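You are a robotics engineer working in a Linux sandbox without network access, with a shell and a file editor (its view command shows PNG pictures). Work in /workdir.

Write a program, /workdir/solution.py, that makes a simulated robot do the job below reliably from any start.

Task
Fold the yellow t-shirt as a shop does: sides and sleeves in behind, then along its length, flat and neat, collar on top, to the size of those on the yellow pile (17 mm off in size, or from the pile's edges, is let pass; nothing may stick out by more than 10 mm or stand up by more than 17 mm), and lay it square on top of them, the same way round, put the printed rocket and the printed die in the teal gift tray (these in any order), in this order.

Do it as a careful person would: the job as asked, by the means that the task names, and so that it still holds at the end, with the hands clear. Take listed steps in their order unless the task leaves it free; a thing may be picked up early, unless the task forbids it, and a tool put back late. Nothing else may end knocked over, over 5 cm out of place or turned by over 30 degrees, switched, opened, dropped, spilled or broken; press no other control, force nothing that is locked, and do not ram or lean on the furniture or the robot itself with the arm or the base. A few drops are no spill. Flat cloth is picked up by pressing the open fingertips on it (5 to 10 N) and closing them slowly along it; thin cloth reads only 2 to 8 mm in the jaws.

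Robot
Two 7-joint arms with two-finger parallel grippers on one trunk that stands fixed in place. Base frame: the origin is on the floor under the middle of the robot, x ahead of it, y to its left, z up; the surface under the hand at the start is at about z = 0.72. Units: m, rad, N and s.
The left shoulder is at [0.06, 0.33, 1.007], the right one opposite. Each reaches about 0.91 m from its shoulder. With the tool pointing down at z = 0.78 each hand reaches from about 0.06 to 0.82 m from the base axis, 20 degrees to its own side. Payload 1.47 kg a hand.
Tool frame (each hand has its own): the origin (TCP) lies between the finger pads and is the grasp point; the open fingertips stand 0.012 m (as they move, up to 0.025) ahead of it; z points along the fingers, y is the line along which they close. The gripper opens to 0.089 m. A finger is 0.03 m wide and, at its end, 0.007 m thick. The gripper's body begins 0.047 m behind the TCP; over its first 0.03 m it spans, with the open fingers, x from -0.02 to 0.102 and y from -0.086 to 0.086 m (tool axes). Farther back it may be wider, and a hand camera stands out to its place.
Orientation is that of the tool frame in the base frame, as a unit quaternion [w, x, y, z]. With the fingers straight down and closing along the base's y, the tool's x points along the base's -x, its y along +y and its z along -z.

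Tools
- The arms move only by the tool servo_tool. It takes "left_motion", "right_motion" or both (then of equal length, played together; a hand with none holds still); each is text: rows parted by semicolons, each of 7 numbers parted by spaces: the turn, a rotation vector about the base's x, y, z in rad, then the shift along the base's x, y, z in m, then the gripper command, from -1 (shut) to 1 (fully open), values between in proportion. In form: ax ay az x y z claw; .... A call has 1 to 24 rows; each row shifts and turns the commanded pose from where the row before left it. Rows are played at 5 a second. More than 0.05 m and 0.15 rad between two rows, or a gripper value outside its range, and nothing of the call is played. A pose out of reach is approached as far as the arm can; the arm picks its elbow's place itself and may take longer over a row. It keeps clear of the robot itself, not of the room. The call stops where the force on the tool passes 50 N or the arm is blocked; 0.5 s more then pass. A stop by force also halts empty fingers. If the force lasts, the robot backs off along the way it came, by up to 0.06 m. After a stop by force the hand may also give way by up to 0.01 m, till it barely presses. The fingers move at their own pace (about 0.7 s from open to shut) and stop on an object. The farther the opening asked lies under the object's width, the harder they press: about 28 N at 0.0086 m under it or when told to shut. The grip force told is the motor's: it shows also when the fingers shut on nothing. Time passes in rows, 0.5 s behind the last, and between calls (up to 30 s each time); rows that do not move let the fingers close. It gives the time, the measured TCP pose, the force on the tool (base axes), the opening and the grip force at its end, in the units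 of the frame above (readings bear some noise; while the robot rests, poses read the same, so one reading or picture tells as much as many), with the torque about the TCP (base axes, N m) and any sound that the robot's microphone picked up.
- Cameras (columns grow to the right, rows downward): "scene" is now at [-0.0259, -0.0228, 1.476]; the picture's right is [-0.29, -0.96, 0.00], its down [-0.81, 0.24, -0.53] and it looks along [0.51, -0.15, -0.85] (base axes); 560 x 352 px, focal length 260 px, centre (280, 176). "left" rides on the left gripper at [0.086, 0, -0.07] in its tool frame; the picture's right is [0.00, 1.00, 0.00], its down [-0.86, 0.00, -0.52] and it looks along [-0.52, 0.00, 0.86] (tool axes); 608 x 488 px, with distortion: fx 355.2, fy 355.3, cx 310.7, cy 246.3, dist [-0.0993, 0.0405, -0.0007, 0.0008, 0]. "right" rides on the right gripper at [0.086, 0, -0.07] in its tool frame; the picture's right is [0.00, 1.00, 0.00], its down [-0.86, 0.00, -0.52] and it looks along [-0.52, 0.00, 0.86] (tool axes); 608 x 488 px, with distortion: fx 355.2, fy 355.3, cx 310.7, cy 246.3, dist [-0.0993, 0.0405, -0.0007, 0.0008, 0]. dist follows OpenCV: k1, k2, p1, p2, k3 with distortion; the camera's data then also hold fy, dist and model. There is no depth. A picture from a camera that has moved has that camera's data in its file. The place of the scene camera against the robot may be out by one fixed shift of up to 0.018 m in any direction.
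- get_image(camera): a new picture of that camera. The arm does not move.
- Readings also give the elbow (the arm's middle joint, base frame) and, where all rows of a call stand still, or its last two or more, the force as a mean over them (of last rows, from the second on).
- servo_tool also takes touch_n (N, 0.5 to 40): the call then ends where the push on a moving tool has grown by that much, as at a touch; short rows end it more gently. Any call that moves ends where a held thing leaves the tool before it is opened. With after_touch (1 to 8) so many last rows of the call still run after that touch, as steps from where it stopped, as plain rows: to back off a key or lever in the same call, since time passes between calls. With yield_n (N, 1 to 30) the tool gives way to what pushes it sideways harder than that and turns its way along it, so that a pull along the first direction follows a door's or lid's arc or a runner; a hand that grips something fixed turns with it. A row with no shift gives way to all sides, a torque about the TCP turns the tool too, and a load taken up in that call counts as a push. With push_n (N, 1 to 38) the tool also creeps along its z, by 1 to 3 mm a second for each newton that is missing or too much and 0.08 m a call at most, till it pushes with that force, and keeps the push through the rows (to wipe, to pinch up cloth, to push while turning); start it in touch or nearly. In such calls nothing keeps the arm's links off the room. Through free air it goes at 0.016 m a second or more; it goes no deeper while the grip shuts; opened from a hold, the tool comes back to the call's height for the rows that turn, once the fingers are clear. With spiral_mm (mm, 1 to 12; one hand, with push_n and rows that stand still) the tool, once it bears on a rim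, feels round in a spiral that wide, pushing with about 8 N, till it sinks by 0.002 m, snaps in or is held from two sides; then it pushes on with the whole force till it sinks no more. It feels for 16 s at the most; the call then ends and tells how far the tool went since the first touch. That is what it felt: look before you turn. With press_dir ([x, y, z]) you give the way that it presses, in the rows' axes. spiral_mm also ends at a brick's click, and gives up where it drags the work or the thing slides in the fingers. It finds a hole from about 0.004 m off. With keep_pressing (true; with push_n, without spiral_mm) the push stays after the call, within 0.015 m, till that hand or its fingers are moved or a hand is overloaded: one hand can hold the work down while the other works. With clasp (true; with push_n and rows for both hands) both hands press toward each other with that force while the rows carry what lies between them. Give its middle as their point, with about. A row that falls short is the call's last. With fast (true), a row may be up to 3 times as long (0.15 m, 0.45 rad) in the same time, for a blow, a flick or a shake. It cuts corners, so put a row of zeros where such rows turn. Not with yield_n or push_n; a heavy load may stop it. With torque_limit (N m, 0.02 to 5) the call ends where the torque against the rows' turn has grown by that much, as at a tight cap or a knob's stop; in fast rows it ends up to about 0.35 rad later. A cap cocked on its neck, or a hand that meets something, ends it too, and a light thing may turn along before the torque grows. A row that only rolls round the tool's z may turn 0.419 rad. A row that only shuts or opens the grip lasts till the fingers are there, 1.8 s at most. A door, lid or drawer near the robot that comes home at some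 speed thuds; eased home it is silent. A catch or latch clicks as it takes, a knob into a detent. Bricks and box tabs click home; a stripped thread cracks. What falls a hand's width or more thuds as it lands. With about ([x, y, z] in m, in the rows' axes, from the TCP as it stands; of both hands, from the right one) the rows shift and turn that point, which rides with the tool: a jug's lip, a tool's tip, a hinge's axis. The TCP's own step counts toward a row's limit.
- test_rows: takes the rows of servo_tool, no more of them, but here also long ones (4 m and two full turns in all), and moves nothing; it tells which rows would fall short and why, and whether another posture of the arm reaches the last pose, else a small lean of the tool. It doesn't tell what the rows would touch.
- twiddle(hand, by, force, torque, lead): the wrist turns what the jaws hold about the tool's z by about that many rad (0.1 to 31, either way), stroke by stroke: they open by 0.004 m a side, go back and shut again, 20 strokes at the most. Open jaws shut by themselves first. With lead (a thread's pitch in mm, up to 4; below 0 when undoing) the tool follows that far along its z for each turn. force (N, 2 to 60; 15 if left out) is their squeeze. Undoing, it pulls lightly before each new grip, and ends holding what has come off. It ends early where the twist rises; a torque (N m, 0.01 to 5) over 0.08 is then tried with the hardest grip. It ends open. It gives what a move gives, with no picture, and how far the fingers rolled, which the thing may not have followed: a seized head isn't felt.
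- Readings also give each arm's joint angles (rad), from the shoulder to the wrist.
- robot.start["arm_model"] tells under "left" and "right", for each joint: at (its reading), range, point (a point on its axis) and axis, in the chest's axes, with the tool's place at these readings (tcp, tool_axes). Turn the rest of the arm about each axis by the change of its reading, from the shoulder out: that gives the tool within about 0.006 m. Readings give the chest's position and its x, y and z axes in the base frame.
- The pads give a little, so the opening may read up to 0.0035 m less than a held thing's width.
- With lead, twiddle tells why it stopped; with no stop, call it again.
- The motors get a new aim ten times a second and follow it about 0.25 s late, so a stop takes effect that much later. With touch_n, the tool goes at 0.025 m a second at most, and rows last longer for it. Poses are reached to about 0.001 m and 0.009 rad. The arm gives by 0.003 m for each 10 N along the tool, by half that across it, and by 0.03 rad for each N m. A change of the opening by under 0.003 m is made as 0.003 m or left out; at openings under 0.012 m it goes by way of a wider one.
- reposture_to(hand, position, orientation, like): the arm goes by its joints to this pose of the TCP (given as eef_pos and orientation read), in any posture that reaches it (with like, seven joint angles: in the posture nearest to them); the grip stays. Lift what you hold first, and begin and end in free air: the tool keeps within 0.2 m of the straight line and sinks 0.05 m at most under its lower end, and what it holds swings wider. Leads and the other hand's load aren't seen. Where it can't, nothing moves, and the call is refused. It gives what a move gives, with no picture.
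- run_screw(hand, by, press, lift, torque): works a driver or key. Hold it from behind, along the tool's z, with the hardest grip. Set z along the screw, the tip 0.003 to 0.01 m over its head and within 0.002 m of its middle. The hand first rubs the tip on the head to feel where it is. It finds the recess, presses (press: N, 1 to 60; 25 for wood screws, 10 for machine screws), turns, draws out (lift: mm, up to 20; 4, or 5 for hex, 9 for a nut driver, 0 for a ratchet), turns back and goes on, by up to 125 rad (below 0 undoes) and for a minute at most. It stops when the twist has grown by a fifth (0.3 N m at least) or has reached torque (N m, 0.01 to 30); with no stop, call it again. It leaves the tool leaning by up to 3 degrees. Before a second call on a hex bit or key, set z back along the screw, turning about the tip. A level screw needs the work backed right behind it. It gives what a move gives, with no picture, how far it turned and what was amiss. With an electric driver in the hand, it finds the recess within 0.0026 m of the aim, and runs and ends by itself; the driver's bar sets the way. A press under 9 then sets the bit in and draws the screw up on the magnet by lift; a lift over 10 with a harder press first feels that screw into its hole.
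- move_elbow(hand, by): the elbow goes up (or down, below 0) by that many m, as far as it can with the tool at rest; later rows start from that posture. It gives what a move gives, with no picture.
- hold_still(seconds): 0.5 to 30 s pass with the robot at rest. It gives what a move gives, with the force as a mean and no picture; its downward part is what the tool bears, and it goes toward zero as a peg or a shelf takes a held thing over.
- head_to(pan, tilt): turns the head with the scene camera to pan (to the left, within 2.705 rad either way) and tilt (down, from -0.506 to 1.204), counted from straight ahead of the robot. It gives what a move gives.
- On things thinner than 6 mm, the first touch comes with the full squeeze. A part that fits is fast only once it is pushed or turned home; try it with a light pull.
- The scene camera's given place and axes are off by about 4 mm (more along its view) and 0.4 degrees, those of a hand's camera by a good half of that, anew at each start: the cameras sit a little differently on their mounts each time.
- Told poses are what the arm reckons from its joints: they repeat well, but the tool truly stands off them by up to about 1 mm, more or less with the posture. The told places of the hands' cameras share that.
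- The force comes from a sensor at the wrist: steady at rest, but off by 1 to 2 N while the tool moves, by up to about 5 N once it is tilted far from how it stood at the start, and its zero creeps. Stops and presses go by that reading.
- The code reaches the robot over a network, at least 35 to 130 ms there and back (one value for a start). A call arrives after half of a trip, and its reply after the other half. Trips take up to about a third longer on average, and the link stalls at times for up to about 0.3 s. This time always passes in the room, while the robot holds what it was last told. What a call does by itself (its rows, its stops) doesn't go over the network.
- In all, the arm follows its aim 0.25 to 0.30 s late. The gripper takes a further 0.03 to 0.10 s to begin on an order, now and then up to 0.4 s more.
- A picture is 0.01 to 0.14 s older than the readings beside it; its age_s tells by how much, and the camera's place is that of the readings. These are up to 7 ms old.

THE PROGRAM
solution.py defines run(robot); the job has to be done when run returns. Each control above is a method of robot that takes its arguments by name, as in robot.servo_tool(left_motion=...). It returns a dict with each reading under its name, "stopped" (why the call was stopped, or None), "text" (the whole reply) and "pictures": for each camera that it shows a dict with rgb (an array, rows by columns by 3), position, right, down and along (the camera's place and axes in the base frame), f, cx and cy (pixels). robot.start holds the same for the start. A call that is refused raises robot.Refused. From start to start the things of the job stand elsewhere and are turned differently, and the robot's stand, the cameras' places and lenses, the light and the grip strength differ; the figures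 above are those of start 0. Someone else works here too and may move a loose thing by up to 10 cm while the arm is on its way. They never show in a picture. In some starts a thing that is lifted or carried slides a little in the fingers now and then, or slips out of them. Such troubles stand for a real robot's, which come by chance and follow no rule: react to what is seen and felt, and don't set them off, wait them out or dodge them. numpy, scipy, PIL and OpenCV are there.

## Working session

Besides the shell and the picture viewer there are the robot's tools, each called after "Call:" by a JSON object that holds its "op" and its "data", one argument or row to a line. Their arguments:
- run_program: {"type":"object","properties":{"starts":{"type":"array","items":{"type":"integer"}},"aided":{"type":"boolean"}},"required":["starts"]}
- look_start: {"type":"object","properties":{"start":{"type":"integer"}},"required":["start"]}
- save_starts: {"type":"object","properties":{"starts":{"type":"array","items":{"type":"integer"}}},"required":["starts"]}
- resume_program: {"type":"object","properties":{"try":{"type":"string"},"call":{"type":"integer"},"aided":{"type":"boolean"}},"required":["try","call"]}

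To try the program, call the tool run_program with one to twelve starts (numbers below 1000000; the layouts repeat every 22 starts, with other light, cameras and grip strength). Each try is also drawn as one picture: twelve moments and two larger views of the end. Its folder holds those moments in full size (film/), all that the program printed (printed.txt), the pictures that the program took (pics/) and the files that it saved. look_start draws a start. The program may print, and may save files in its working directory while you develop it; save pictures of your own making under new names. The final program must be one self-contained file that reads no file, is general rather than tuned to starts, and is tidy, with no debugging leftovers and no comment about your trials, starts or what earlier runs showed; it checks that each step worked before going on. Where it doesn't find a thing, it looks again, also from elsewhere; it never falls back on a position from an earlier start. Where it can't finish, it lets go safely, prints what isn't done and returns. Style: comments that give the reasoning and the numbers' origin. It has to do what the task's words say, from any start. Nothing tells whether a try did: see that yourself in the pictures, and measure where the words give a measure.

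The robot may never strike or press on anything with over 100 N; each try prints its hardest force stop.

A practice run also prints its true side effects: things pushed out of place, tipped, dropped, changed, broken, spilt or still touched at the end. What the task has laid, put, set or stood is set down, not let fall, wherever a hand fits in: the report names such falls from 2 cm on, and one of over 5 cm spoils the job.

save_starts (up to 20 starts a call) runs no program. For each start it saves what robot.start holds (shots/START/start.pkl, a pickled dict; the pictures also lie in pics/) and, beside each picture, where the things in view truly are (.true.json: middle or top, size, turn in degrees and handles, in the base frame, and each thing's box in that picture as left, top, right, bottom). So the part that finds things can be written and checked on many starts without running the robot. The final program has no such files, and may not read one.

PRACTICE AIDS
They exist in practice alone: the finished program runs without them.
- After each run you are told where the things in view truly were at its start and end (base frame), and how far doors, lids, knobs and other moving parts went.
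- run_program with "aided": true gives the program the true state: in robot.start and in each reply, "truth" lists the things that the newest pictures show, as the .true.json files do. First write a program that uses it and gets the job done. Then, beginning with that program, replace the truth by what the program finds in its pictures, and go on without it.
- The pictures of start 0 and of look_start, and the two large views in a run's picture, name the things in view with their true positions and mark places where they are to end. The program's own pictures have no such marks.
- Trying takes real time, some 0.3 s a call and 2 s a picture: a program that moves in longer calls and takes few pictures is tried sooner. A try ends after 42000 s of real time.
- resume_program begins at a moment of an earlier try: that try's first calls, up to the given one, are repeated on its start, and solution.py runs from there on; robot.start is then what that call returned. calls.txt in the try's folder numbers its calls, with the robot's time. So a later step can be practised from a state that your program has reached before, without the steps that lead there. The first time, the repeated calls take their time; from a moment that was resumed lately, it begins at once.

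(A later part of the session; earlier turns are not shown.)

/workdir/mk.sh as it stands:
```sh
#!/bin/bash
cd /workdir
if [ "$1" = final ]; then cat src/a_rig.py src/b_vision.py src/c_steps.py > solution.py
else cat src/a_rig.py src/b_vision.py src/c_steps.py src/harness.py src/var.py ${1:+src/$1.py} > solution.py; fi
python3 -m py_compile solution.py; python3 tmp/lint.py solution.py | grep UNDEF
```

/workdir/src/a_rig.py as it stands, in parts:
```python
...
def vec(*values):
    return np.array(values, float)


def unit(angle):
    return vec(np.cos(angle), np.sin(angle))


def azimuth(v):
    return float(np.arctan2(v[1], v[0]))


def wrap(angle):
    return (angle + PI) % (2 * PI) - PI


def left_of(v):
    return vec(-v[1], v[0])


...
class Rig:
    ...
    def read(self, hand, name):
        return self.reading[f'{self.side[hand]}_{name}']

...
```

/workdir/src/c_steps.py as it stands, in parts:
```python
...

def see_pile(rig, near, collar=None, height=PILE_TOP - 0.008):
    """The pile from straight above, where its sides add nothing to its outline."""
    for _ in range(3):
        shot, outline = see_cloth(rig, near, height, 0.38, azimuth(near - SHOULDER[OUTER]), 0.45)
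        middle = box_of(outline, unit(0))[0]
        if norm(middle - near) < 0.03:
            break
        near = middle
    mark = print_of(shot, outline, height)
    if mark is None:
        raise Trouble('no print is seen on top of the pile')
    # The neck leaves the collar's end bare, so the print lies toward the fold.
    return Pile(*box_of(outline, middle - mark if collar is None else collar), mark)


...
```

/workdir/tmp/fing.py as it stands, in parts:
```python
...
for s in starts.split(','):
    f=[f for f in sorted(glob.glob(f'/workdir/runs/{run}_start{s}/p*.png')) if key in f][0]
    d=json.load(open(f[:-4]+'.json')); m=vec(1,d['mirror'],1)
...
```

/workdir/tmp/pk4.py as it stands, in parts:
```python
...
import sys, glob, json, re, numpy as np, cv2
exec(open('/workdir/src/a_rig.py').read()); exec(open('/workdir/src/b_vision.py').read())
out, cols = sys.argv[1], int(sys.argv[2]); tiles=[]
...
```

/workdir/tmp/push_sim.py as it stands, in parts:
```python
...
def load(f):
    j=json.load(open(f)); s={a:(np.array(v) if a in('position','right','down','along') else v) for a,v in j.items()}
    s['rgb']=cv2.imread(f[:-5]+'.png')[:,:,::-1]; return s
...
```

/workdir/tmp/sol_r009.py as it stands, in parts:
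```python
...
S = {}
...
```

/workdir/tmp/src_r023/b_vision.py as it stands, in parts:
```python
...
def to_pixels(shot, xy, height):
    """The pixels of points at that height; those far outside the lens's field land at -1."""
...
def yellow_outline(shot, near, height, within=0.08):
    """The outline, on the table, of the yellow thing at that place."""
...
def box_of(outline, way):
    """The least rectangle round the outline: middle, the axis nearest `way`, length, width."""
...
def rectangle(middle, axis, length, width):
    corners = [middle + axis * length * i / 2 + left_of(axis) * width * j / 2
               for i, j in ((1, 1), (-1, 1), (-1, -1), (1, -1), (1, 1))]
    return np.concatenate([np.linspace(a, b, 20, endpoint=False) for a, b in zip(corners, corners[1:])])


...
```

```bash
cd /workdir; grep -h "^RES" runs/025_start*/log.txt | cut -c1-220
```

```text
RES 201 [0.461, -0.304, -173.2] None q -0.1 -0.6
RES 201 [0.461, -0.304, -173.2] 0.7 q 0.1 -0.6
RES 202 [0.421, -0.411, -171.6] None q -0.3 -0.6
RES 202 [0.421, -0.411, -171.6] 0.7 q -0.3 -0.6
RES 207 [0.409, -0.393, -158.4] None q -0.3 -0.4
RES 207 [0.409, -0.393, -158.4] 0.7 q -0.0 -0.6
RES 208 [0.409, -0.442, -178.6] None q -0.7 -0.6
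RES 208 [0.409, -0.442, -178.6] 0.7 q -0.4 -0.6
RES 214 [0.46, -0.328, -156.1] None q 1.5 -1.1 travel travel travel travel travel travel.travel travel.travel travel.travel travel.travel travel.travel FAIL an arm cannot get where it is needed
RES 214 [0.46, -0.328, -156.1] 0.7 q 2.2 -1.0 travel travel travel travel travel travel.travel travel.travel travel.travel travel.travel travel.travel FAIL an arm cannot get where it is needed
RES 218 [0.458, -0.299, -171.2] None q -0.1 -0.6
RES 218 [0.458, -0.299, -171.2] 0.7 q 0.1 -0.7
RES 246 [0.415, -0.427, -171.1] None q -0.5 -0.5
RES 246 [0.415, -0.427, -171.1] 0.7 q -0.3 -0.5
RES 251 [0.409, -0.406, -157.9] None q -0.4 -0.4
RES 251 [0.409, -0.406, -157.9] 0.7 q -0.0 -0.5
RES 141 [0.425, -0.403, -159.6] None q -0.3 -0.4
RES 141 [0.425, -0.403, -159.6] 0.7 q -0.0 -0.5
RES 222 [0.463, -0.289, -173.8] None q -0.1 -0.6
RES 222 [0.463, -0.289, -173.8] 0.7 q -0.3 -0.6
RES 223 [0.455, -0.288, -173.1] None q -0.3 -0.6
RES 223 [0.455, -0.288, -173.1] 0.7 q 0.1 -0.7
RES 224 [0.44, -0.403, -170.4] None q -0.3 -0.5
RES 224 [0.44, -0.403, -170.4] 0.7 q -0.3 -0.5
RES 226 [0.41, -0.365, -163.9] None q -0.4 -0.6
RES 226 [0.41, -0.365, -163.9] 0.7 q -0.2 -0.6
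RES 229 [0.426, -0.386, -160.3] None q -0.3 -0.4
RES 229 [0.426, -0.386, -160.3] 0.7 q -0.0 -0.5
RES 230 [0.422, -0.414, -178.5] None q -0.5 -0.6
RES 230 [0.422, -0.414, -178.5] 0.7 q -0.3 -0.6
RES 236 [0.44, -0.357, -156.7] None q -0.2 -0.4
RES 236 [0.44, -0.357, -156.7] 0.7 q -0.0 -0.5
RES 240 [0.457, -0.296, -171.0] None q -0.2 -0.6
RES 240 [0.457, -0.296, -171.0] 0.7 q -0.4 -0.6
RES 237 [0.409, -0.424, -156.2] None q -0.4 -0.3 let_go let_go let_go! let_go let_go
RES 237 [0.409, -0.424, -156.2] 0.7 q -0.0 -0.4
```

```bash
cd /workdir; f=$(grep -l "^RES 214.*None" runs/025_start*/log.txt); n=$(grep -n "^RES 214.*None" $f | cut -d: -f1); sed -n "$((n-52)),$((n))p" $f | sed 's/ F=.* o=/ o=/; s/ T=.*//' | cut -c1-200 | awk 'NR<=22 || NR>44'; grep -A3 "lay_on_pile.take_corners.travel" runs/020_start214/log.txt | sed 's/ F=.* o=/ o=/; s/ T=.*//' | cut -c1-200 | head -20; grep "^JOBS" src/dry4.py | grep -o "(214[^)]*)"
```

```text
      o [ 0.291 -0.525  0.067 -4.649  0.291  0.163] o=0.0496 q=-0.3 -0.5 -0.7 2.9 0.1 0.6 0.5
 93.9  300 lay_on_pile.let_go.rise.servo n=2
      i [ 0.282 -0.373  0.131  1.637  0.308 -0.129] o=0.0499 q=1.3 0.9 0.1 1.0 -0.4 1.1 -0.0
      o [ 0.291 -0.525  0.13  -4.649  0.291  0.163] o=0.0496 q=-0.4 -0.6 -0.5 2.8 0.0 0.9 0.6
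RES 208 [0.409, -0.442, -178.6] 0.7 q -0.4 -0.6
 99.0  314 lay_on_pile.see_folded.look.travel.servo n=18
      i [ 0.46   0.33   0.22   3.146 -0.006 -0.004] o=0.0499 q=0.6 -0.3 -0.6 2.2 -0.2 1.2 0.1
      o [ 0.424 -0.328  0.257 -3.137  0.448  0.001] o=0.0865 q=0.2 -0.8 -0.1 2.7 -0.2 0.8 0.1
101.3 REPOSTURE lay_on_pile.see_folded.look.untwist.reposture_to left [-0.    -0.239 -0.     2.22   0.     1.18   0.004] -> [0.007, -0.246, -0.009, 2.225, 0.002, 1.168, 0.002] None
105.5  331 lay_on_pile.see_folded.look.travel.servo n=14
      i [ 0.46   0.33   0.22   3.138 -0.002  0.004] o=0.0499 q=0.0 -0.2 -0.0 2.2 -0.0 1.2 0.0
      o [ 0.085 -0.042  0.24  -1.623  0.02   0.382] o=0.0865 q=1.1 -1.1 0.3 2.8 0.4 1.1 -0.4
107.9  338 lay_on_pile.take_corners.travel.servo n=24
      i [ 0.253  0.256  0.196  2.662 -0.041  0.134] o=0.0611 q=0.3 -0.9 0.2 2.7 0.0 1.4 -0.1
      o [ 0.    -0.066  0.212 -0.712  0.039  0.277] o=0.0865 q=1.5 -1.1 0.3 2.8 0.3 1.1 -0.8
   TEXT ["right hand out of reach, approached as far as the arm can: row 8 (row 8: the arm would meet the robot's body; short by 0.008 m and 0.07 rad)"]
108.8  341 lay_on_pile.take_corners.travel.servo n=19
      i [ 0.239  0.251  0.194  2.627 -0.043  0.135] o=0.0719 q=0.3 -0.9 0.2 2.7 0.0 1.4 -0.1
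      o [ 0.    -0.066  0.212 -0.712  0.039  0.277] o=0.0865 q=1.5 -1.1 0.3 2.8 0.3 1.1 -0.8
   TEXT ["right hand out of reach, approached as far as the arm can: row 1 (row 1: the arm would meet the robot's body; short by 0.01 m and 0.105 rad)"]
110.2  345 lay_on_pile.take_corners.travel.servo n=19
      i [ 0.227  0.246  0.193  2.6   -0.046  0.15 ] o=0.0772 q=0.3 -1.0 0.2 2.8 0.1 1.5 -0.1
116.0  370 lay_on_pile.take_corners.travel.travel.servo n=18
      i [ 0.143  0.216  0.183  2.398 -0.024  0.158] o=0.084 q=0.6 -1.2 0.3 2.8 0.2 1.6 -0.1
      o [ 0.    -0.066  0.212 -0.712  0.039  0.277] o=0.0865 q=1.5 -1.1 0.3 2.8 0.3 1.1 -0.8
   TEXT ["right hand out of reach, approached as far as the arm can: row 1 (row 1: the arm would meet the robot's body; short by 0.013 m and 0.122 rad)"]
116.8  375 lay_on_pile.take_corners.travel.travel.servo n=18
      i [ 0.132  0.213  0.182  2.371 -0.02   0.157] o=0.084 q=0.6 -1.2 0.4 2.8 0.2 1.6 -0.1
      o [ 0.    -0.066  0.212 -0.712  0.039  0.277] o=0.0865 q=1.5 -1.1 0.3 2.8 0.3 1.1 -0.8
   TEXT ["right hand out of reach, approached as far as the arm can: row 1 (row 1: the arm would meet the robot's body; short by 0.013 m and 0.122 rad)"]
RES 214 [0.46, -0.328, -156.1] None q 1.5 -1.1 travel travel travel travel travel travel.travel travel.travel travel.travel travel.travel travel.travel FAIL an arm cannot get where it is needed
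196.1 4908 onto_pile.lay_on_pile.take_corners.travel n=18
      i [0.526 0.135 0.14  1.555 0.1   0.001] o=0.0768 q=1.3 0.2 -0.9 2.1 0.2 0.8 -1.3
      o [ 0.524 -0.253  0.14  -4.741  0.099 -0.004] o=0.0764 q=0.3 0.0 -0.1 2.3 -0.0 0.7 1.8
197.1 4913 onto_pile.lay_on_pile.take_corners.hover.travel n=2
(214, [0.077, 0.0, 2.047, 0.0, 0.641, -0.012], [0.46, -0.328, -156.1])
```

```bash
cd /workdir; ./mk.sh final; cp solution.py tmp/final.py; awk 'length>120' solution.py | head; ./mk.sh; timeout 500 python3 tmp/mock.py runs/021_start223 2>&1 | tail -3; rm -rf tmp/src_r026; cp -r src tmp/src_r026
```

```text
calls 180 time 301
```

Call:
{"op": "run_program", "data": {
  "starts": [281,268,273,270,284,266,277,272,279,282,283,264]
}}

```text
start 281: the program ran to its end; ended at 420 s after 240 calls; force stops 0; side effects: none; picture: runs/026_start281/film.png
truly, at the start (base frame, m): yellow t-shirt middle [0.628, 0.298, 0.722], its own corners (two of the hem, then the upper outer ends) [[0.869, 0.146, 0.722], [0.849, 0.478, 0.722], [0.498, 0.542, 0.723], [0.529, 0.039, 0.723]], the middle of its top edge [0.425, 0.285, 0.722], 100% lying open; printed rocket middle [0.67, -0.054, 0.751], turned -35.0 degrees; teal gift tray top [0.445, -0.041, 0.724], turned 78.0 degrees; printed die middle [0.714, 0.015, 0.734], turned 31.0 degrees; teal gift tray middle [0.445, -0.041, 0.735], turned 78.0 degrees
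truly, at the end (base frame, m): yellow t-shirt middle [0.579, 0.681, 0.773], its own corners (two of the hem, then the upper outer ends) [[0.49, 0.647, 0.768], [0.496, 0.692, 0.771], [0.574, 0.784, 0.753], [0.557, 0.631, 0.77]], the middle of its top edge [0.472, 0.691, 0.763], 28% lying open; printed rocket middle [0.411, -0.036, 0.755], turned -76.0 degrees; teal gift tray top [0.445, -0.041, 0.724], turned 78.0 degrees; printed die middle [0.481, -0.046, 0.738], turned -12.0 degrees; teal gift tray middle [0.445, -0.041, 0.735], turned 78.0 degrees; folded yellow t-shirt middle [0.575, 0.685, 0.751], turned 93.0 degrees; folded yellow t-shirt middle [0.565, 0.683, 0.73], turned 91.0 degrees

start 268: the program ran to its end; ended at 407 s after 225 calls; force stops 0; side effects: none; picture: runs/026_start268/film.png
truly, at the start (base frame, m): yellow t-shirt middle [0.607, 0.274, 0.722], its own corners (two of the hem, then the upper outer ends) [[0.848, 0.121, 0.722], [0.828, 0.454, 0.722], [0.477, 0.518, 0.723], [0.508, 0.015, 0.723]], the middle of its top edge [0.404, 0.261, 0.722], 100% lying open; printed rocket middle [0.648, -0.04, 0.751], turned 0.0 degrees; teal gift tray top [0.53, -0.119, 0.724], turned 11.0 degrees; printed die middle [0.669, 0.046, 0.734], turned -153.0 degrees
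truly, at the end (base frame, m): yellow t-shirt middle [0.608, 0.705, 0.772], its own corners (two of the hem, then the upper outer ends) [[0.528, 0.652, 0.768], [0.517, 0.702, 0.772], [0.575, 0.652, 0.77], [0.561, 0.75, 0.775]], the middle of its top edge [0.507, 0.688, 0.763], 28% lying open; printed rocket middle [0.54, -0.152, 0.755], turned 71.0 degrees; teal gift tray top [0.53, -0.119, 0.724], turned 11.0 degrees; printed die middle [0.526, -0.087, 0.738], turned -79.0 degrees; teal gift tray middle [0.53, -0.119, 0.735], turned 11.0 degrees; folded yellow t-shirt middle [0.599, 0.699, 0.751], turned 105.0 degrees

start 273: the program ran to its end; ended at 405 s after 233 calls; force stops 0; side effects: none; picture: runs/026_start273/film.png
truly, at the start (base frame, m): yellow t-shirt middle [0.574, 0.241, 0.722], its own corners (two of the hem, then the upper outer ends) [[0.795, 0.062, 0.722], [0.815, 0.394, 0.722], [0.474, 0.5, 0.723], [0.445, -0.004, 0.723]], the middle of its top edge [0.371, 0.253, 0.722], 100% lying open; printed rocket middle [0.618, 0.003, 0.751], turned -72.0 degrees; teal gift tray top [0.504, -0.152, 0.724], turned 108.0 degrees; printed die middle [0.676, -0.121, 0.734], turned -53.0 degrees
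truly, at the end (base frame, m): yellow t-shirt middle [0.677, 0.679, 0.772], its own corners (two of the hem, then the upper outer ends) [[0.584, 0.672, 0.776], [0.603, 0.719, 0.771], [0.626, 0.713, 0.769], [0.661, 0.737, 0.776]], the middle of its top edge [0.57, 0.707, 0.763], 28% lying open; printed rocket middle [0.472, -0.17, 0.755], turned -83.0 degrees; teal gift tray top [0.504, -0.152, 0.724], turned 108.0 degrees; printed die middle [0.54, -0.144, 0.738], turned -72.0 degrees; teal gift tray middle [0.504, -0.152, 0.735], turned 108.0 degrees

start 270: the program ran to its end; ended at 383 s after 227 calls; force stops 0; side effects: none; picture: runs/026_start270/film.png
truly, at the start (base frame, m): yellow t-shirt middle [0.623, 0.179, 0.722], its own corners (two of the hem, then the upper outer ends) [[0.866, 0.031, 0.722], [0.841, 0.363, 0.722], [0.49, 0.422, 0.723], [0.528, -0.081, 0.723]], the middle of its top edge [0.421, 0.164, 0.722], 100% lying open; printed rocket middle [0.764, -0.256, 0.751], turned 96.0 degrees; teal gift tray top [0.617, -0.214, 0.724], turned 92.0 degrees; printed die middle [0.634, -0.071, 0.734], turned 148.0 degrees; teal gift tray middle [0.617, -0.214, 0.735], turned 92.0 degrees
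truly, at the end (base frame, m): yellow t-shirt middle [0.557, 0.629, 0.773], its own corners (two of the hem, then the upper outer ends) [[0.468, 0.599, 0.769], [0.472, 0.662, 0.773], [0.516, 0.613, 0.766], [0.578, 0.643, 0.772]], the middle of its top edge [0.44, 0.636, 0.763], 29% lying open; printed rocket middle [0.58, -0.211, 0.755], turned 100.0 degrees; teal gift tray top [0.617, -0.214, 0.724], turned 92.0 degrees; printed die middle [0.654, -0.213, 0.738], turned 92.0 degrees; teal gift tray middle [0.617, -0.214, 0.735], turned 92.0 degrees; folded yellow t-shirt middle [0.542, 0.629, 0.751], turned 89.0 degrees; folded yellow t-shirt middle [0.535, 0.631, 0.73], turned 88.0 degrees

start 284: the program ran to its end; ended at 425 s after 247 calls; force stops 0; side effects: none; picture: runs/026_start284/film.png
truly, at the start (base frame, m): yellow t-shirt middle [0.628, 0.146, 0.722], its own corners (two of the hem, then the upper outer ends) [[0.853, -0.028, 0.722], [0.865, 0.304, 0.722], [0.522, 0.402, 0.723], [0.504, -0.102, 0.723]], the middle of its top edge [0.425, 0.153, 0.722], 100% lying open; printed rocket middle [0.699, -0.322, 0.751], turned -139.0 degrees; teal gift tray top [0.502, -0.225, 0.724], turned 81.0 degrees; printed die middle [0.756, -0.187, 0.734], turned -45.0 degrees; folded yellow t-shirt middle [0.651, 0.588, 0.751], turned 99.0 degrees; folded yellow t-shirt middle [0.64, 0.576, 0.73], turned 97.0 degrees
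truly, at the end (base frame, m): yellow t-shirt middle [0.662, 0.59, 0.772], its own corners (two of the hem, then the upper outer ends) [[0.593, 0.553, 0.768], [0.584, 0.604, 0.772], [0.605, 0.589, 0.766], [0.61, 0.627, 0.787]], the middle of its top edge [0.547, 0.568, 0.764], 29% lying open; printed rocket middle [0.463, -0.222, 0.755], turned -148.0 degrees; teal gift tray top [0.502, -0.225, 0.724], turned 81.0 degrees; printed die middle [0.538, -0.232, 0.738], turned -100.0 degrees; teal gift tray middle [0.502, -0.225, 0.735], turned 81.0 degrees; folded yellow t-shirt middle [0.653, 0.588, 0.751], turned 100.0 degrees; folded yellow t-shirt middle [0.649, 0.583, 0.73], turned 100.0 degrees

start 266: the program ran to its end; ended at 430 s after 247 calls; force stops 0; side effects: none; picture: runs/026_start266/film.png
truly, at the start (base frame, m): yellow t-shirt middle [0.59, 0.104, 0.722], its own corners (two of the hem, then the upper outer ends) [[0.821, -0.063, 0.722], [0.822, 0.27, 0.722], [0.476, 0.356, 0.723], [0.475, -0.148, 0.723]], the middle of its top edge [0.387, 0.104, 0.722], 100% lying open; printed rocket middle [0.675, -0.381, 0.751], turned -133.0 degrees; teal gift tray top [0.494, -0.249, 0.724], turned 72.0 degrees; printed die middle [0.7, -0.171, 0.734], turned 22.0 degrees
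truly, at the end (base frame, m): yellow t-shirt middle [0.718, 0.477, 0.772], its own corners (two of the hem, then the upper outer ends) [[0.655, 0.419, 0.767], [0.633, 0.47, 0.773], [0.641, 0.487, 0.771], [0.655, 0.509, 0.786]], the middle of its top edge [0.612, 0.437, 0.763], 28% lying open; printed rocket middle [0.455, -0.24, 0.755], turned -151.0 degrees; teal gift tray top [0.494, -0.249, 0.724], turned 72.0 degrees; printed die middle [0.527, -0.258, 0.738], turned -18.0 degrees; teal gift tray middle [0.494, -0.249, 0.735], turned 72.0 degrees; folded yellow t-shirt middle [0.708, 0.468, 0.751], turned 119.0 degrees; folded yellow t-shirt middle [0.707, 0.472, 0.73], turned 117.0 degrees

start 277: the program ran to its end; ended at 400 s after 228 calls; force stops 0; side effects: none; picture: runs/026_start277/film.png
truly, at the start (base frame, m): yellow t-shirt middle [0.529, -0.202, 0.722], its own corners (two of the hem, then the upper outer ends) [[0.299, -0.033, 0.722], [0.296, -0.366, 0.722], [0.642, -0.455, 0.723], [0.646, 0.05, 0.723]], the middle of its top edge [0.732, -0.204, 0.722], 100% lying open; printed rocket middle [0.312, 0.079, 0.751], turned -13.0 degrees; teal gift tray top [0.597, 0.21, 0.724], turned -115.0 degrees; printed die middle [0.392, 0.127, 0.734], turned -139.0 degrees; teal gift tray middle [0.597, 0.21, 0.735], turned -115.0 degrees; folded yellow t-shirt middle [0.507, -0.587, 0.751], turned -96.0 degrees
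truly, at the end (base frame, m): yellow t-shirt middle [0.497, -0.585, 0.772], its own corners (two of the hem, then the upper outer ends) [[0.598, -0.572, 0.776], [0.591, -0.615, 0.771], [0.535, -0.538, 0.771], [0.524, -0.641, 0.775]], the middle of its top edge [0.606, -0.595, 0.767], 27% lying open; printed rocket middle [0.633, 0.195, 0.755], turned 22.0 degrees; teal gift tray top [0.597, 0.21, 0.724], turned -115.0 degrees; printed die middle [0.565, 0.223, 0.738], turned -115.0 degrees; teal gift tray middle [0.597, 0.21, 0.735], turned -115.0 degrees; folded yellow t-shirt middle [0.505, -0.587, 0.751], turned -95.0 degrees; folded yellow t-shirt middle [0.511, -0.594, 0.73], turned -97.0 degrees

start 272: the program ran to its end; ended at 489 s after 286 calls; force stops 0; side effects: none; picture: runs/026_start272/film.png
truly, at the start (base frame, m): yellow t-shirt middle [0.53, -0.197, 0.722], its own corners (two of the hem, then the upper outer ends) [[0.296, -0.034, 0.722], [0.302, -0.367, 0.722], [0.649, -0.447, 0.723], [0.64, 0.058, 0.723]], the middle of its top edge [0.733, -0.193, 0.722], 100% lying open; printed rocket middle [0.318, 0.176, 0.751], turned -70.0 degrees; teal gift tray top [0.574, 0.207, 0.724], turned -32.0 degrees; printed die middle [0.459, 0.081, 0.734], turned -177.0 degrees; teal gift tray middle [0.574, 0.207, 0.735], turned -32.0 degrees
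truly, at the end (base frame, m): yellow t-shirt middle [0.523, -0.617, 0.773], its own corners (two of the hem, then the upper outer ends) [[0.609, -0.637, 0.774], [0.606, -0.689, 0.77], [0.561, -0.596, 0.777], [0.543, -0.674, 0.775]], the middle of its top edge [0.616, -0.663, 0.775], 26% lying open; printed rocket middle [0.598, 0.24, 0.755], turned 17.0 degrees; teal gift tray top [0.574, 0.207, 0.724], turned -32.0 degrees; printed die middle [0.556, 0.177, 0.738], turned -122.0 degrees; teal gift tray middle [0.574, 0.207, 0.735], turned -32.0 degrees; folded yellow t-shirt middle [0.523, -0.618, 0.751], turned -114.0 degrees; folded yellow t-shirt middle [0.526, -0.618, 0.73], turned -116.0 degrees
  ( Missed a layer of the folded shirt stayed on the table ['lay_on_pile', 'give_back'] )
  ( Missed a layer of the folded shirt stayed on the table ['lay_on_pile', 'give_back'] )

start 279: the program ran to its end; ended at 358 s after 206 calls; force stops 0; side effects: none; picture: runs/026_start279/film.png
truly, at the start (base frame, m): yellow t-shirt middle [0.561, -0.203, 0.722], its own corners (two of the hem, then the upper outer ends) [[0.328, -0.038, 0.722], [0.331, -0.371, 0.722], [0.678, -0.454, 0.723], [0.674, 0.05, 0.723]], the middle of its top edge [0.764, -0.202, 0.722], 100% lying open; printed rocket middle [0.349, 0.229, 0.751], turned -115.0 degrees; teal gift tray top [0.654, 0.193, 0.724], turned -121.0 degrees; printed die middle [0.375, 0.08, 0.734], turned 12.0 degrees; teal gift tray middle [0.654, 0.193, 0.735], turned -121.0 degrees
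truly, at the end (base frame, m): yellow t-shirt middle [0.528, -0.609, 0.773], its own corners (two of the hem, then the upper outer ends) [[0.6, -0.554, 0.769], [0.614, -0.611, 0.776], [0.542, -0.54, 0.77], [0.581, -0.638, 0.785]], the middle of its top edge [0.634, -0.566, 0.765], 27% lying open; printed rocket middle [0.684, 0.173, 0.755], turned -117.0 degrees; teal gift tray top [0.654, 0.193, 0.724], turned -121.0 degrees; printed die middle [0.626, 0.213, 0.738], turned 59.0 degrees; teal gift tray middle [0.654, 0.193, 0.735], turned -121.0 degrees; folded yellow t-shirt middle [0.536, -0.606, 0.751], turned -66.0 degrees; folded yellow t-shirt middle [0.546, -0.606, 0.73], turned -67.0 degrees

start 282: the program ran to its end; ended at 373 s after 220 calls; force stops 0; side effects: none; picture: runs/026_start282/film.png
truly, at the start (base frame, m): yellow t-shirt middle [0.496, -0.15, 0.722], its own corners (two of the hem, then the upper outer ends) [[0.265, 0.017, 0.722], [0.265, -0.316, 0.722], [0.611, -0.402, 0.723], [0.611, 0.103, 0.723]], the middle of its top edge [0.699, -0.15, 0.722], 100% lying open; printed rocket middle [0.262, 0.197, 0.751], turned 175.0 degrees; teal gift tray top [0.453, 0.156, 0.724], turned -103.0 degrees; printed die middle [0.341, 0.052, 0.734], turned -80.0 degrees; teal gift tray middle [0.453, 0.156, 0.735], turned -103.0 degrees
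truly, at the end (base frame, m): yellow t-shirt middle [0.46, -0.545, 0.772], its own corners (two of the hem, then the upper outer ends) [[0.559, -0.524, 0.775], [0.56, -0.565, 0.771], [0.499, -0.487, 0.771], [0.488, -0.606, 0.775]], the middle of its top edge [0.572, -0.532, 0.774], 27% lying open; printed rocket middle [0.483, 0.146, 0.755], turned -168.0 degrees; teal gift tray top [0.453, 0.156, 0.724], turned -103.0 degrees; printed die middle [0.418, 0.163, 0.738], turned -13.0 degrees; teal gift tray middle [0.453, 0.156, 0.735], turned -103.0 degrees; folded yellow t-shirt middle [0.474, -0.543, 0.751], turned -86.0 degrees; folded yellow t-shirt middle [0.483, -0.54, 0.73], turned -87.0 degrees

start 283: the program ran to its end; ended at 414 s after 233 calls; force stops 0; side effects: none; picture: runs/026_start283/film.png
truly, at the start (base frame, m): yellow t-shirt middle [0.55, -0.247, 0.722], its own corners (two of the hem, then the upper outer ends) [[0.319, -0.08, 0.722], [0.318, -0.413, 0.722], [0.665, -0.499, 0.723], [0.665, 0.005, 0.723]], the middle of its top edge [0.753, -0.247, 0.722], 100% lying open; printed rocket middle [0.404, 0.224, 0.751], turned -169.0 degrees; teal gift tray top [0.703, 0.107, 0.724], turned -124.0 degrees; printed die middle [0.571, 0.123, 0.734], turned 48.0 degrees; teal gift tray middle [0.703, 0.107, 0.735], turned -124.0 degrees
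truly, at the end (base frame, m): yellow t-shirt middle [0.632, -0.677, 0.773], its own corners (two of the hem, then the upper outer ends) [[0.721, -0.65, 0.775], [0.721, -0.697, 0.77], [0.669, -0.622, 0.771], [0.667, -0.721, 0.775]], the middle of its top edge [0.743, -0.666, 0.763], 28% lying open; printed rocket middle [0.731, 0.089, 0.755], turned -172.0 degrees; teal gift tray top [0.703, 0.107, 0.724], turned -124.0 degrees; printed die middle [0.676, 0.128, 0.738], turned 57.0 degrees; teal gift tray middle [0.703, 0.107, 0.735], turned -124.0 degrees; folded yellow t-shirt middle [0.644, -0.677, 0.751], turned -84.0 degrees

start 264: the program ran to its end; ended at 389 s after 232 calls; force stops 0; side effects: none; picture: runs/026_start264/film.png
truly, at the start (base frame, m): yellow t-shirt middle [0.594, -0.193, 0.722], its own corners (two of the hem, then the upper outer ends) [[0.35, -0.046, 0.722], [0.377, -0.377, 0.722], [0.728, -0.436, 0.723], [0.689, 0.067, 0.723]], the middle of its top edge [0.796, -0.177, 0.722], 100% lying open; printed rocket middle [0.399, 0.188, 0.751], turned -85.0 degrees; teal gift tray top [0.536, 0.112, 0.724], turned -99.0 degrees; printed die middle [0.361, 0.057, 0.734], turned -140.0 degrees; teal gift tray middle [0.536, 0.112, 0.735], turned -99.0 degrees
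truly, at the end (base frame, m): yellow t-shirt middle [0.483, -0.618, 0.772], its own corners (two of the hem, then the upper outer ends) [[0.577, -0.599, 0.769], [0.575, -0.648, 0.771], [0.525, -0.562, 0.77], [0.503, -0.678, 0.776]], the middle of its top edge [0.593, -0.617, 0.763], 26% lying open; printed rocket middle [0.572, 0.102, 0.755], turned -65.0 degrees; teal gift tray top [0.536, 0.112, 0.724], turned -99.0 degrees; printed die middle [0.5, 0.117, 0.738], turned -99.0 degrees; teal gift tray middle [0.536, 0.112, 0.735], turned -99.0 degrees; folded yellow t-shirt middle [0.498, -0.62, 0.751], turned -88.0 degrees; folded yellow t-shirt middle [0.507, -0.62, 0.73], turned -89.0 degrees
```

```bash
cd /workdir; python3 tmp/fin.py tmp/o.png 026 281,268,273,270,284,266,277,272,279,282,283,264 4
```

```text
(no output)
```

View /workdir/tmp/o.png

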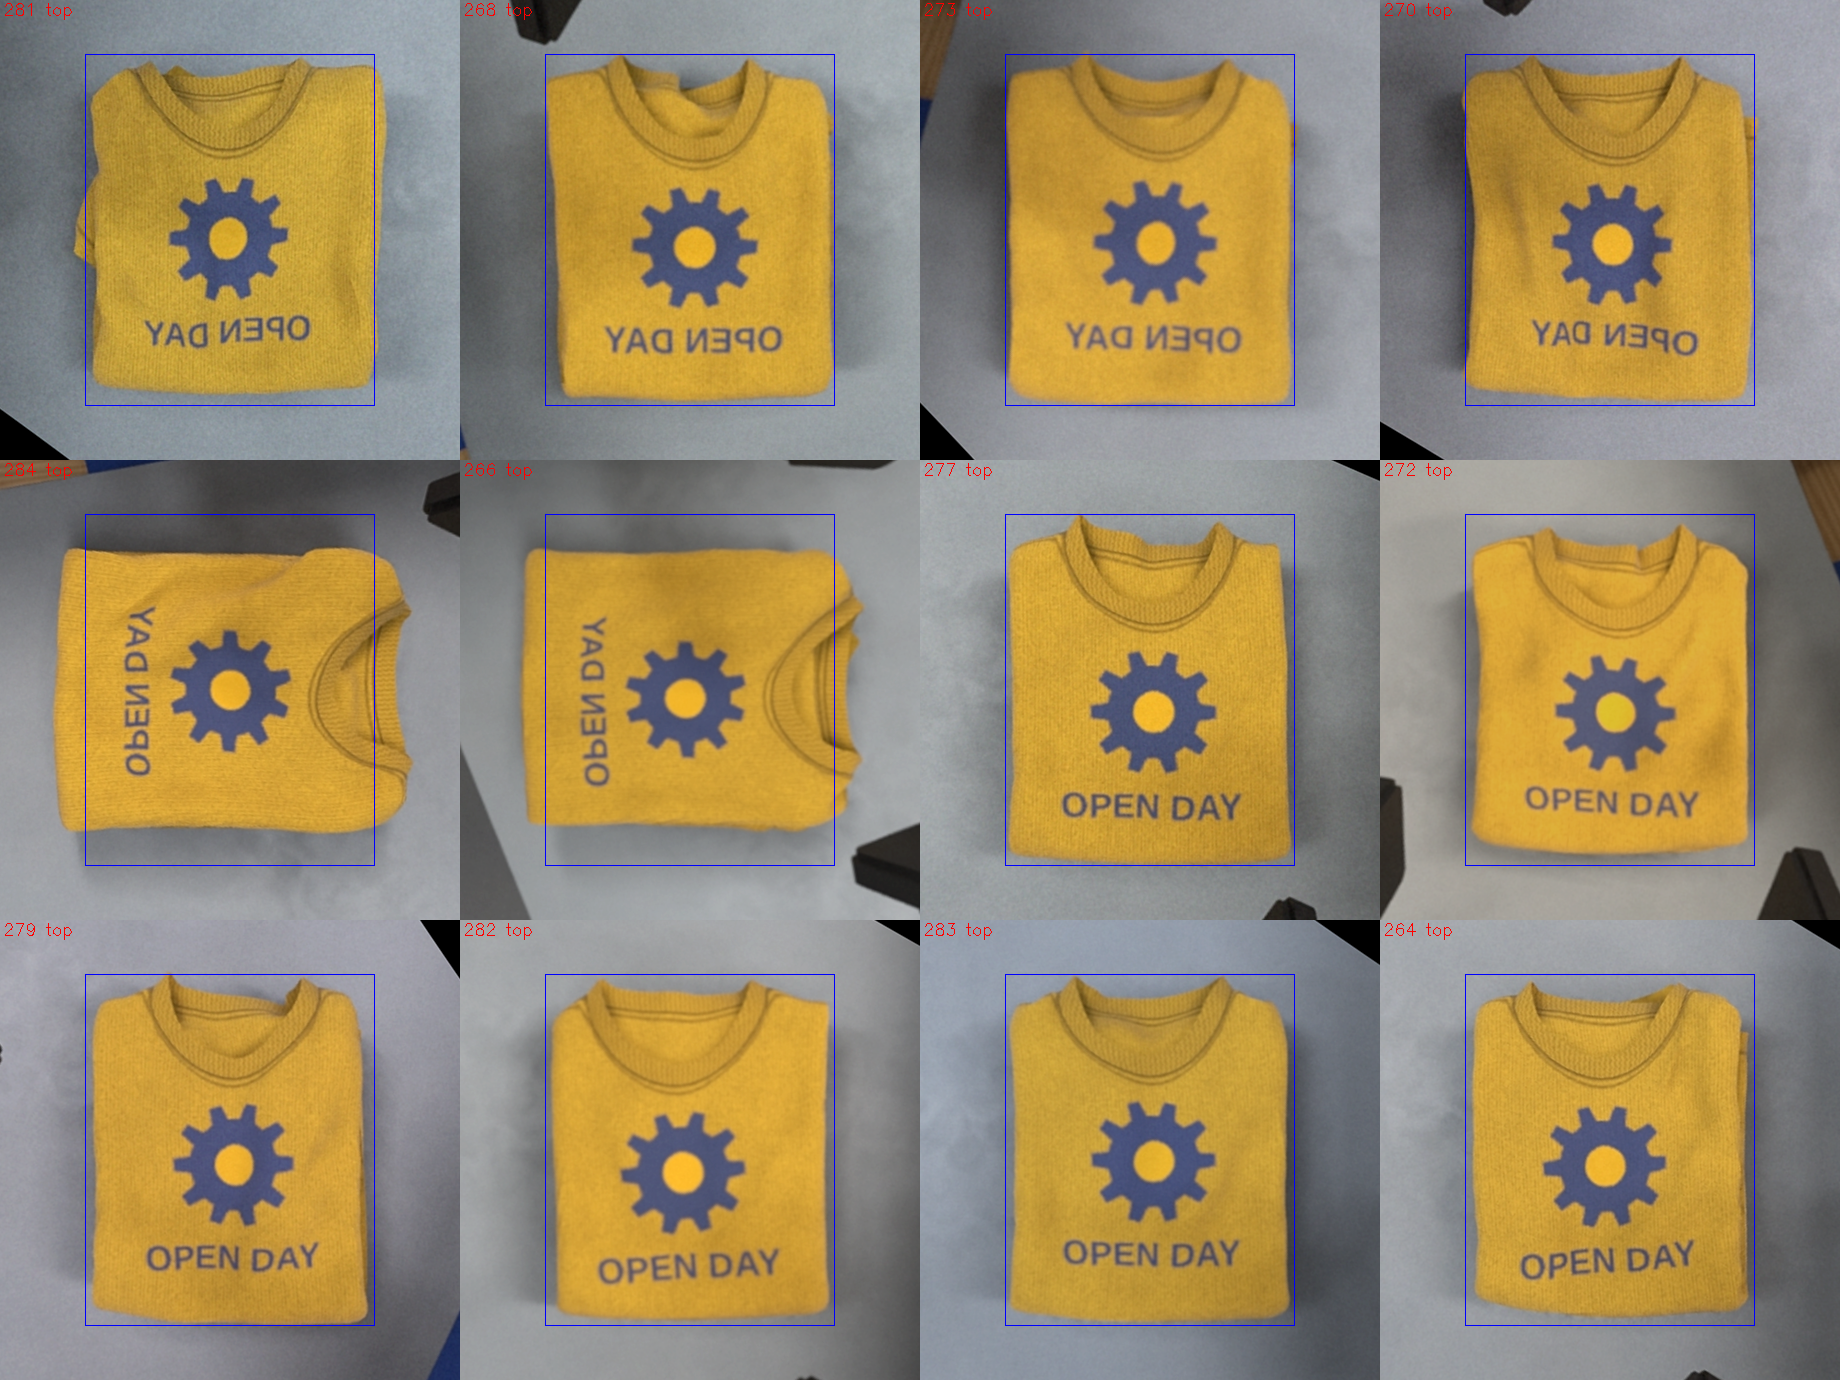

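```bash
cd /workdir; cat > tmp/t026.txt <<'EOF'
281 0.575 0.685 93
268 0.599 0.699 105
270 0.542 0.629 89
284 0.653 0.588 100
266 0.708 0.468 119
277 0.505 -0.587 -95
272 0.523 -0.618 -114
279 0.536 -0.606 -66
282 0.474 -0.543 -86
283 0.644 -0.677 -84
264 0.498 -0.62 -88
EOF
cat > tmp/fin2.py <<'EOF'
"""fin2.py OUT RUN TRUTHFILE cols: last pile picture in the frame of the TRUE top pile shirt (lines: start x y yaw)"""
import sys, glob, json, numpy as np, cv2
exec(open('/workdir/src/a_rig.py').read()); exec(open('/workdir/src/b_vision.py').read())
out,run,tf,cols=sys.argv[1:5]; cols=int(cols); px=380; half=.15; tiles=[]
for line in open(tf):
    s,x,y,yaw=line.split(); f=[f for f in sorted(glob.glob(f'/workdir/runs/{run}_start{s}/p*.png')) if 'see_pile' in f][-1]
    shot=json.load(open(f[:-4]+'.json')); shot['rgb']=cv2.imread(f)[:,:,::-1]; m=vec(1,shot['mirror'],1)
    for k in ('position','right','down','along'): shot[k]=np.array(shot[k])*m
    c=vec(float(x),float(y))*m[:2]; way=unit(np.radians(float(yaw)+90))*m[:2]
    o=yellow_outline(shot,c,.054); S,T=(o-c)@way,(o-c)@left_of(way); b=box_of(o,way)
    u=np.linspace(half,-half,px); g=c+u[:,None,None]*way+u[None,:,None]*left_of(way)
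    im=cv2.remap(shot['rgb'][:,:,::-1].copy(),to_pixels(shot,g,.054),None,cv2.INTER_CUBIC); im=np.clip(im*(170/np.percentile(im,85)),0,255).astype(np.uint8)
    P=lambda a,b:(int((half-b)/2/half*px),int((half-a)/2/half*px))
    cv2.rectangle(im,P(.1145,.0945),P(-.1145,-.0945),(255,0,0),1)
    t='%s %.0fx%.0f %+.0fdeg'%(s,b[2]*1e3,b[3]*1e3,np.degrees(wrap(azimuth(b[1])-azimuth(way))))
    print(t,'past edges mm: collar %+.0f fold %+.0f left %+.0f right %+.0f'%(S.max()*1e3-114.5,-S.min()*1e3-114.5,T.max()*1e3-94.5,-T.min()*1e3-94.5))
    cv2.putText(im,t,(3,15),0,.55,(0,0,255),1); tiles.append(im)
while len(tiles)%cols: tiles.append(np.zeros((px,px,3),np.uint8))
cv2.imwrite(out,np.vstack([np.hstack(tiles[i:i+cols]) for i in range(0,len(tiles),cols)]))
EOF
python3 tmp/fin2.py tmp/o.png 026 tmp/t026.txt 4
```

```text
281 216x205 +6deg past edges mm: collar -0 fold -2 left +5 right +11
268 225x189 -1deg past edges mm: collar -4 fold +1 left +5 right -5
270 224x194 -1deg past edges mm: collar -9 fold +4 left +7 right +0
284 232x188 +0deg past edges mm: collar -4 fold +7 left -3 right +2
266 222x185 +7deg past edges mm: collar -8 fold +11 left +9 right +2
277 229x185 -1deg past edges mm: collar +5 fold -4 left -1 right -3
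272 215x181 +2deg past edges mm: collar +4 fold -16 left -2 right -1
279 229x180 +2deg past edges mm: collar +1 fold -2 left +2 right -6
282 223x182 -1deg past edges mm: collar -10 fold +4 left -7 right +0
283 226x183 -2deg past edges mm: collar -5 fold +3 left +2 right -4
264 219x181 -3deg past edges mm: collar -8 fold +2 left +6 right -9
```

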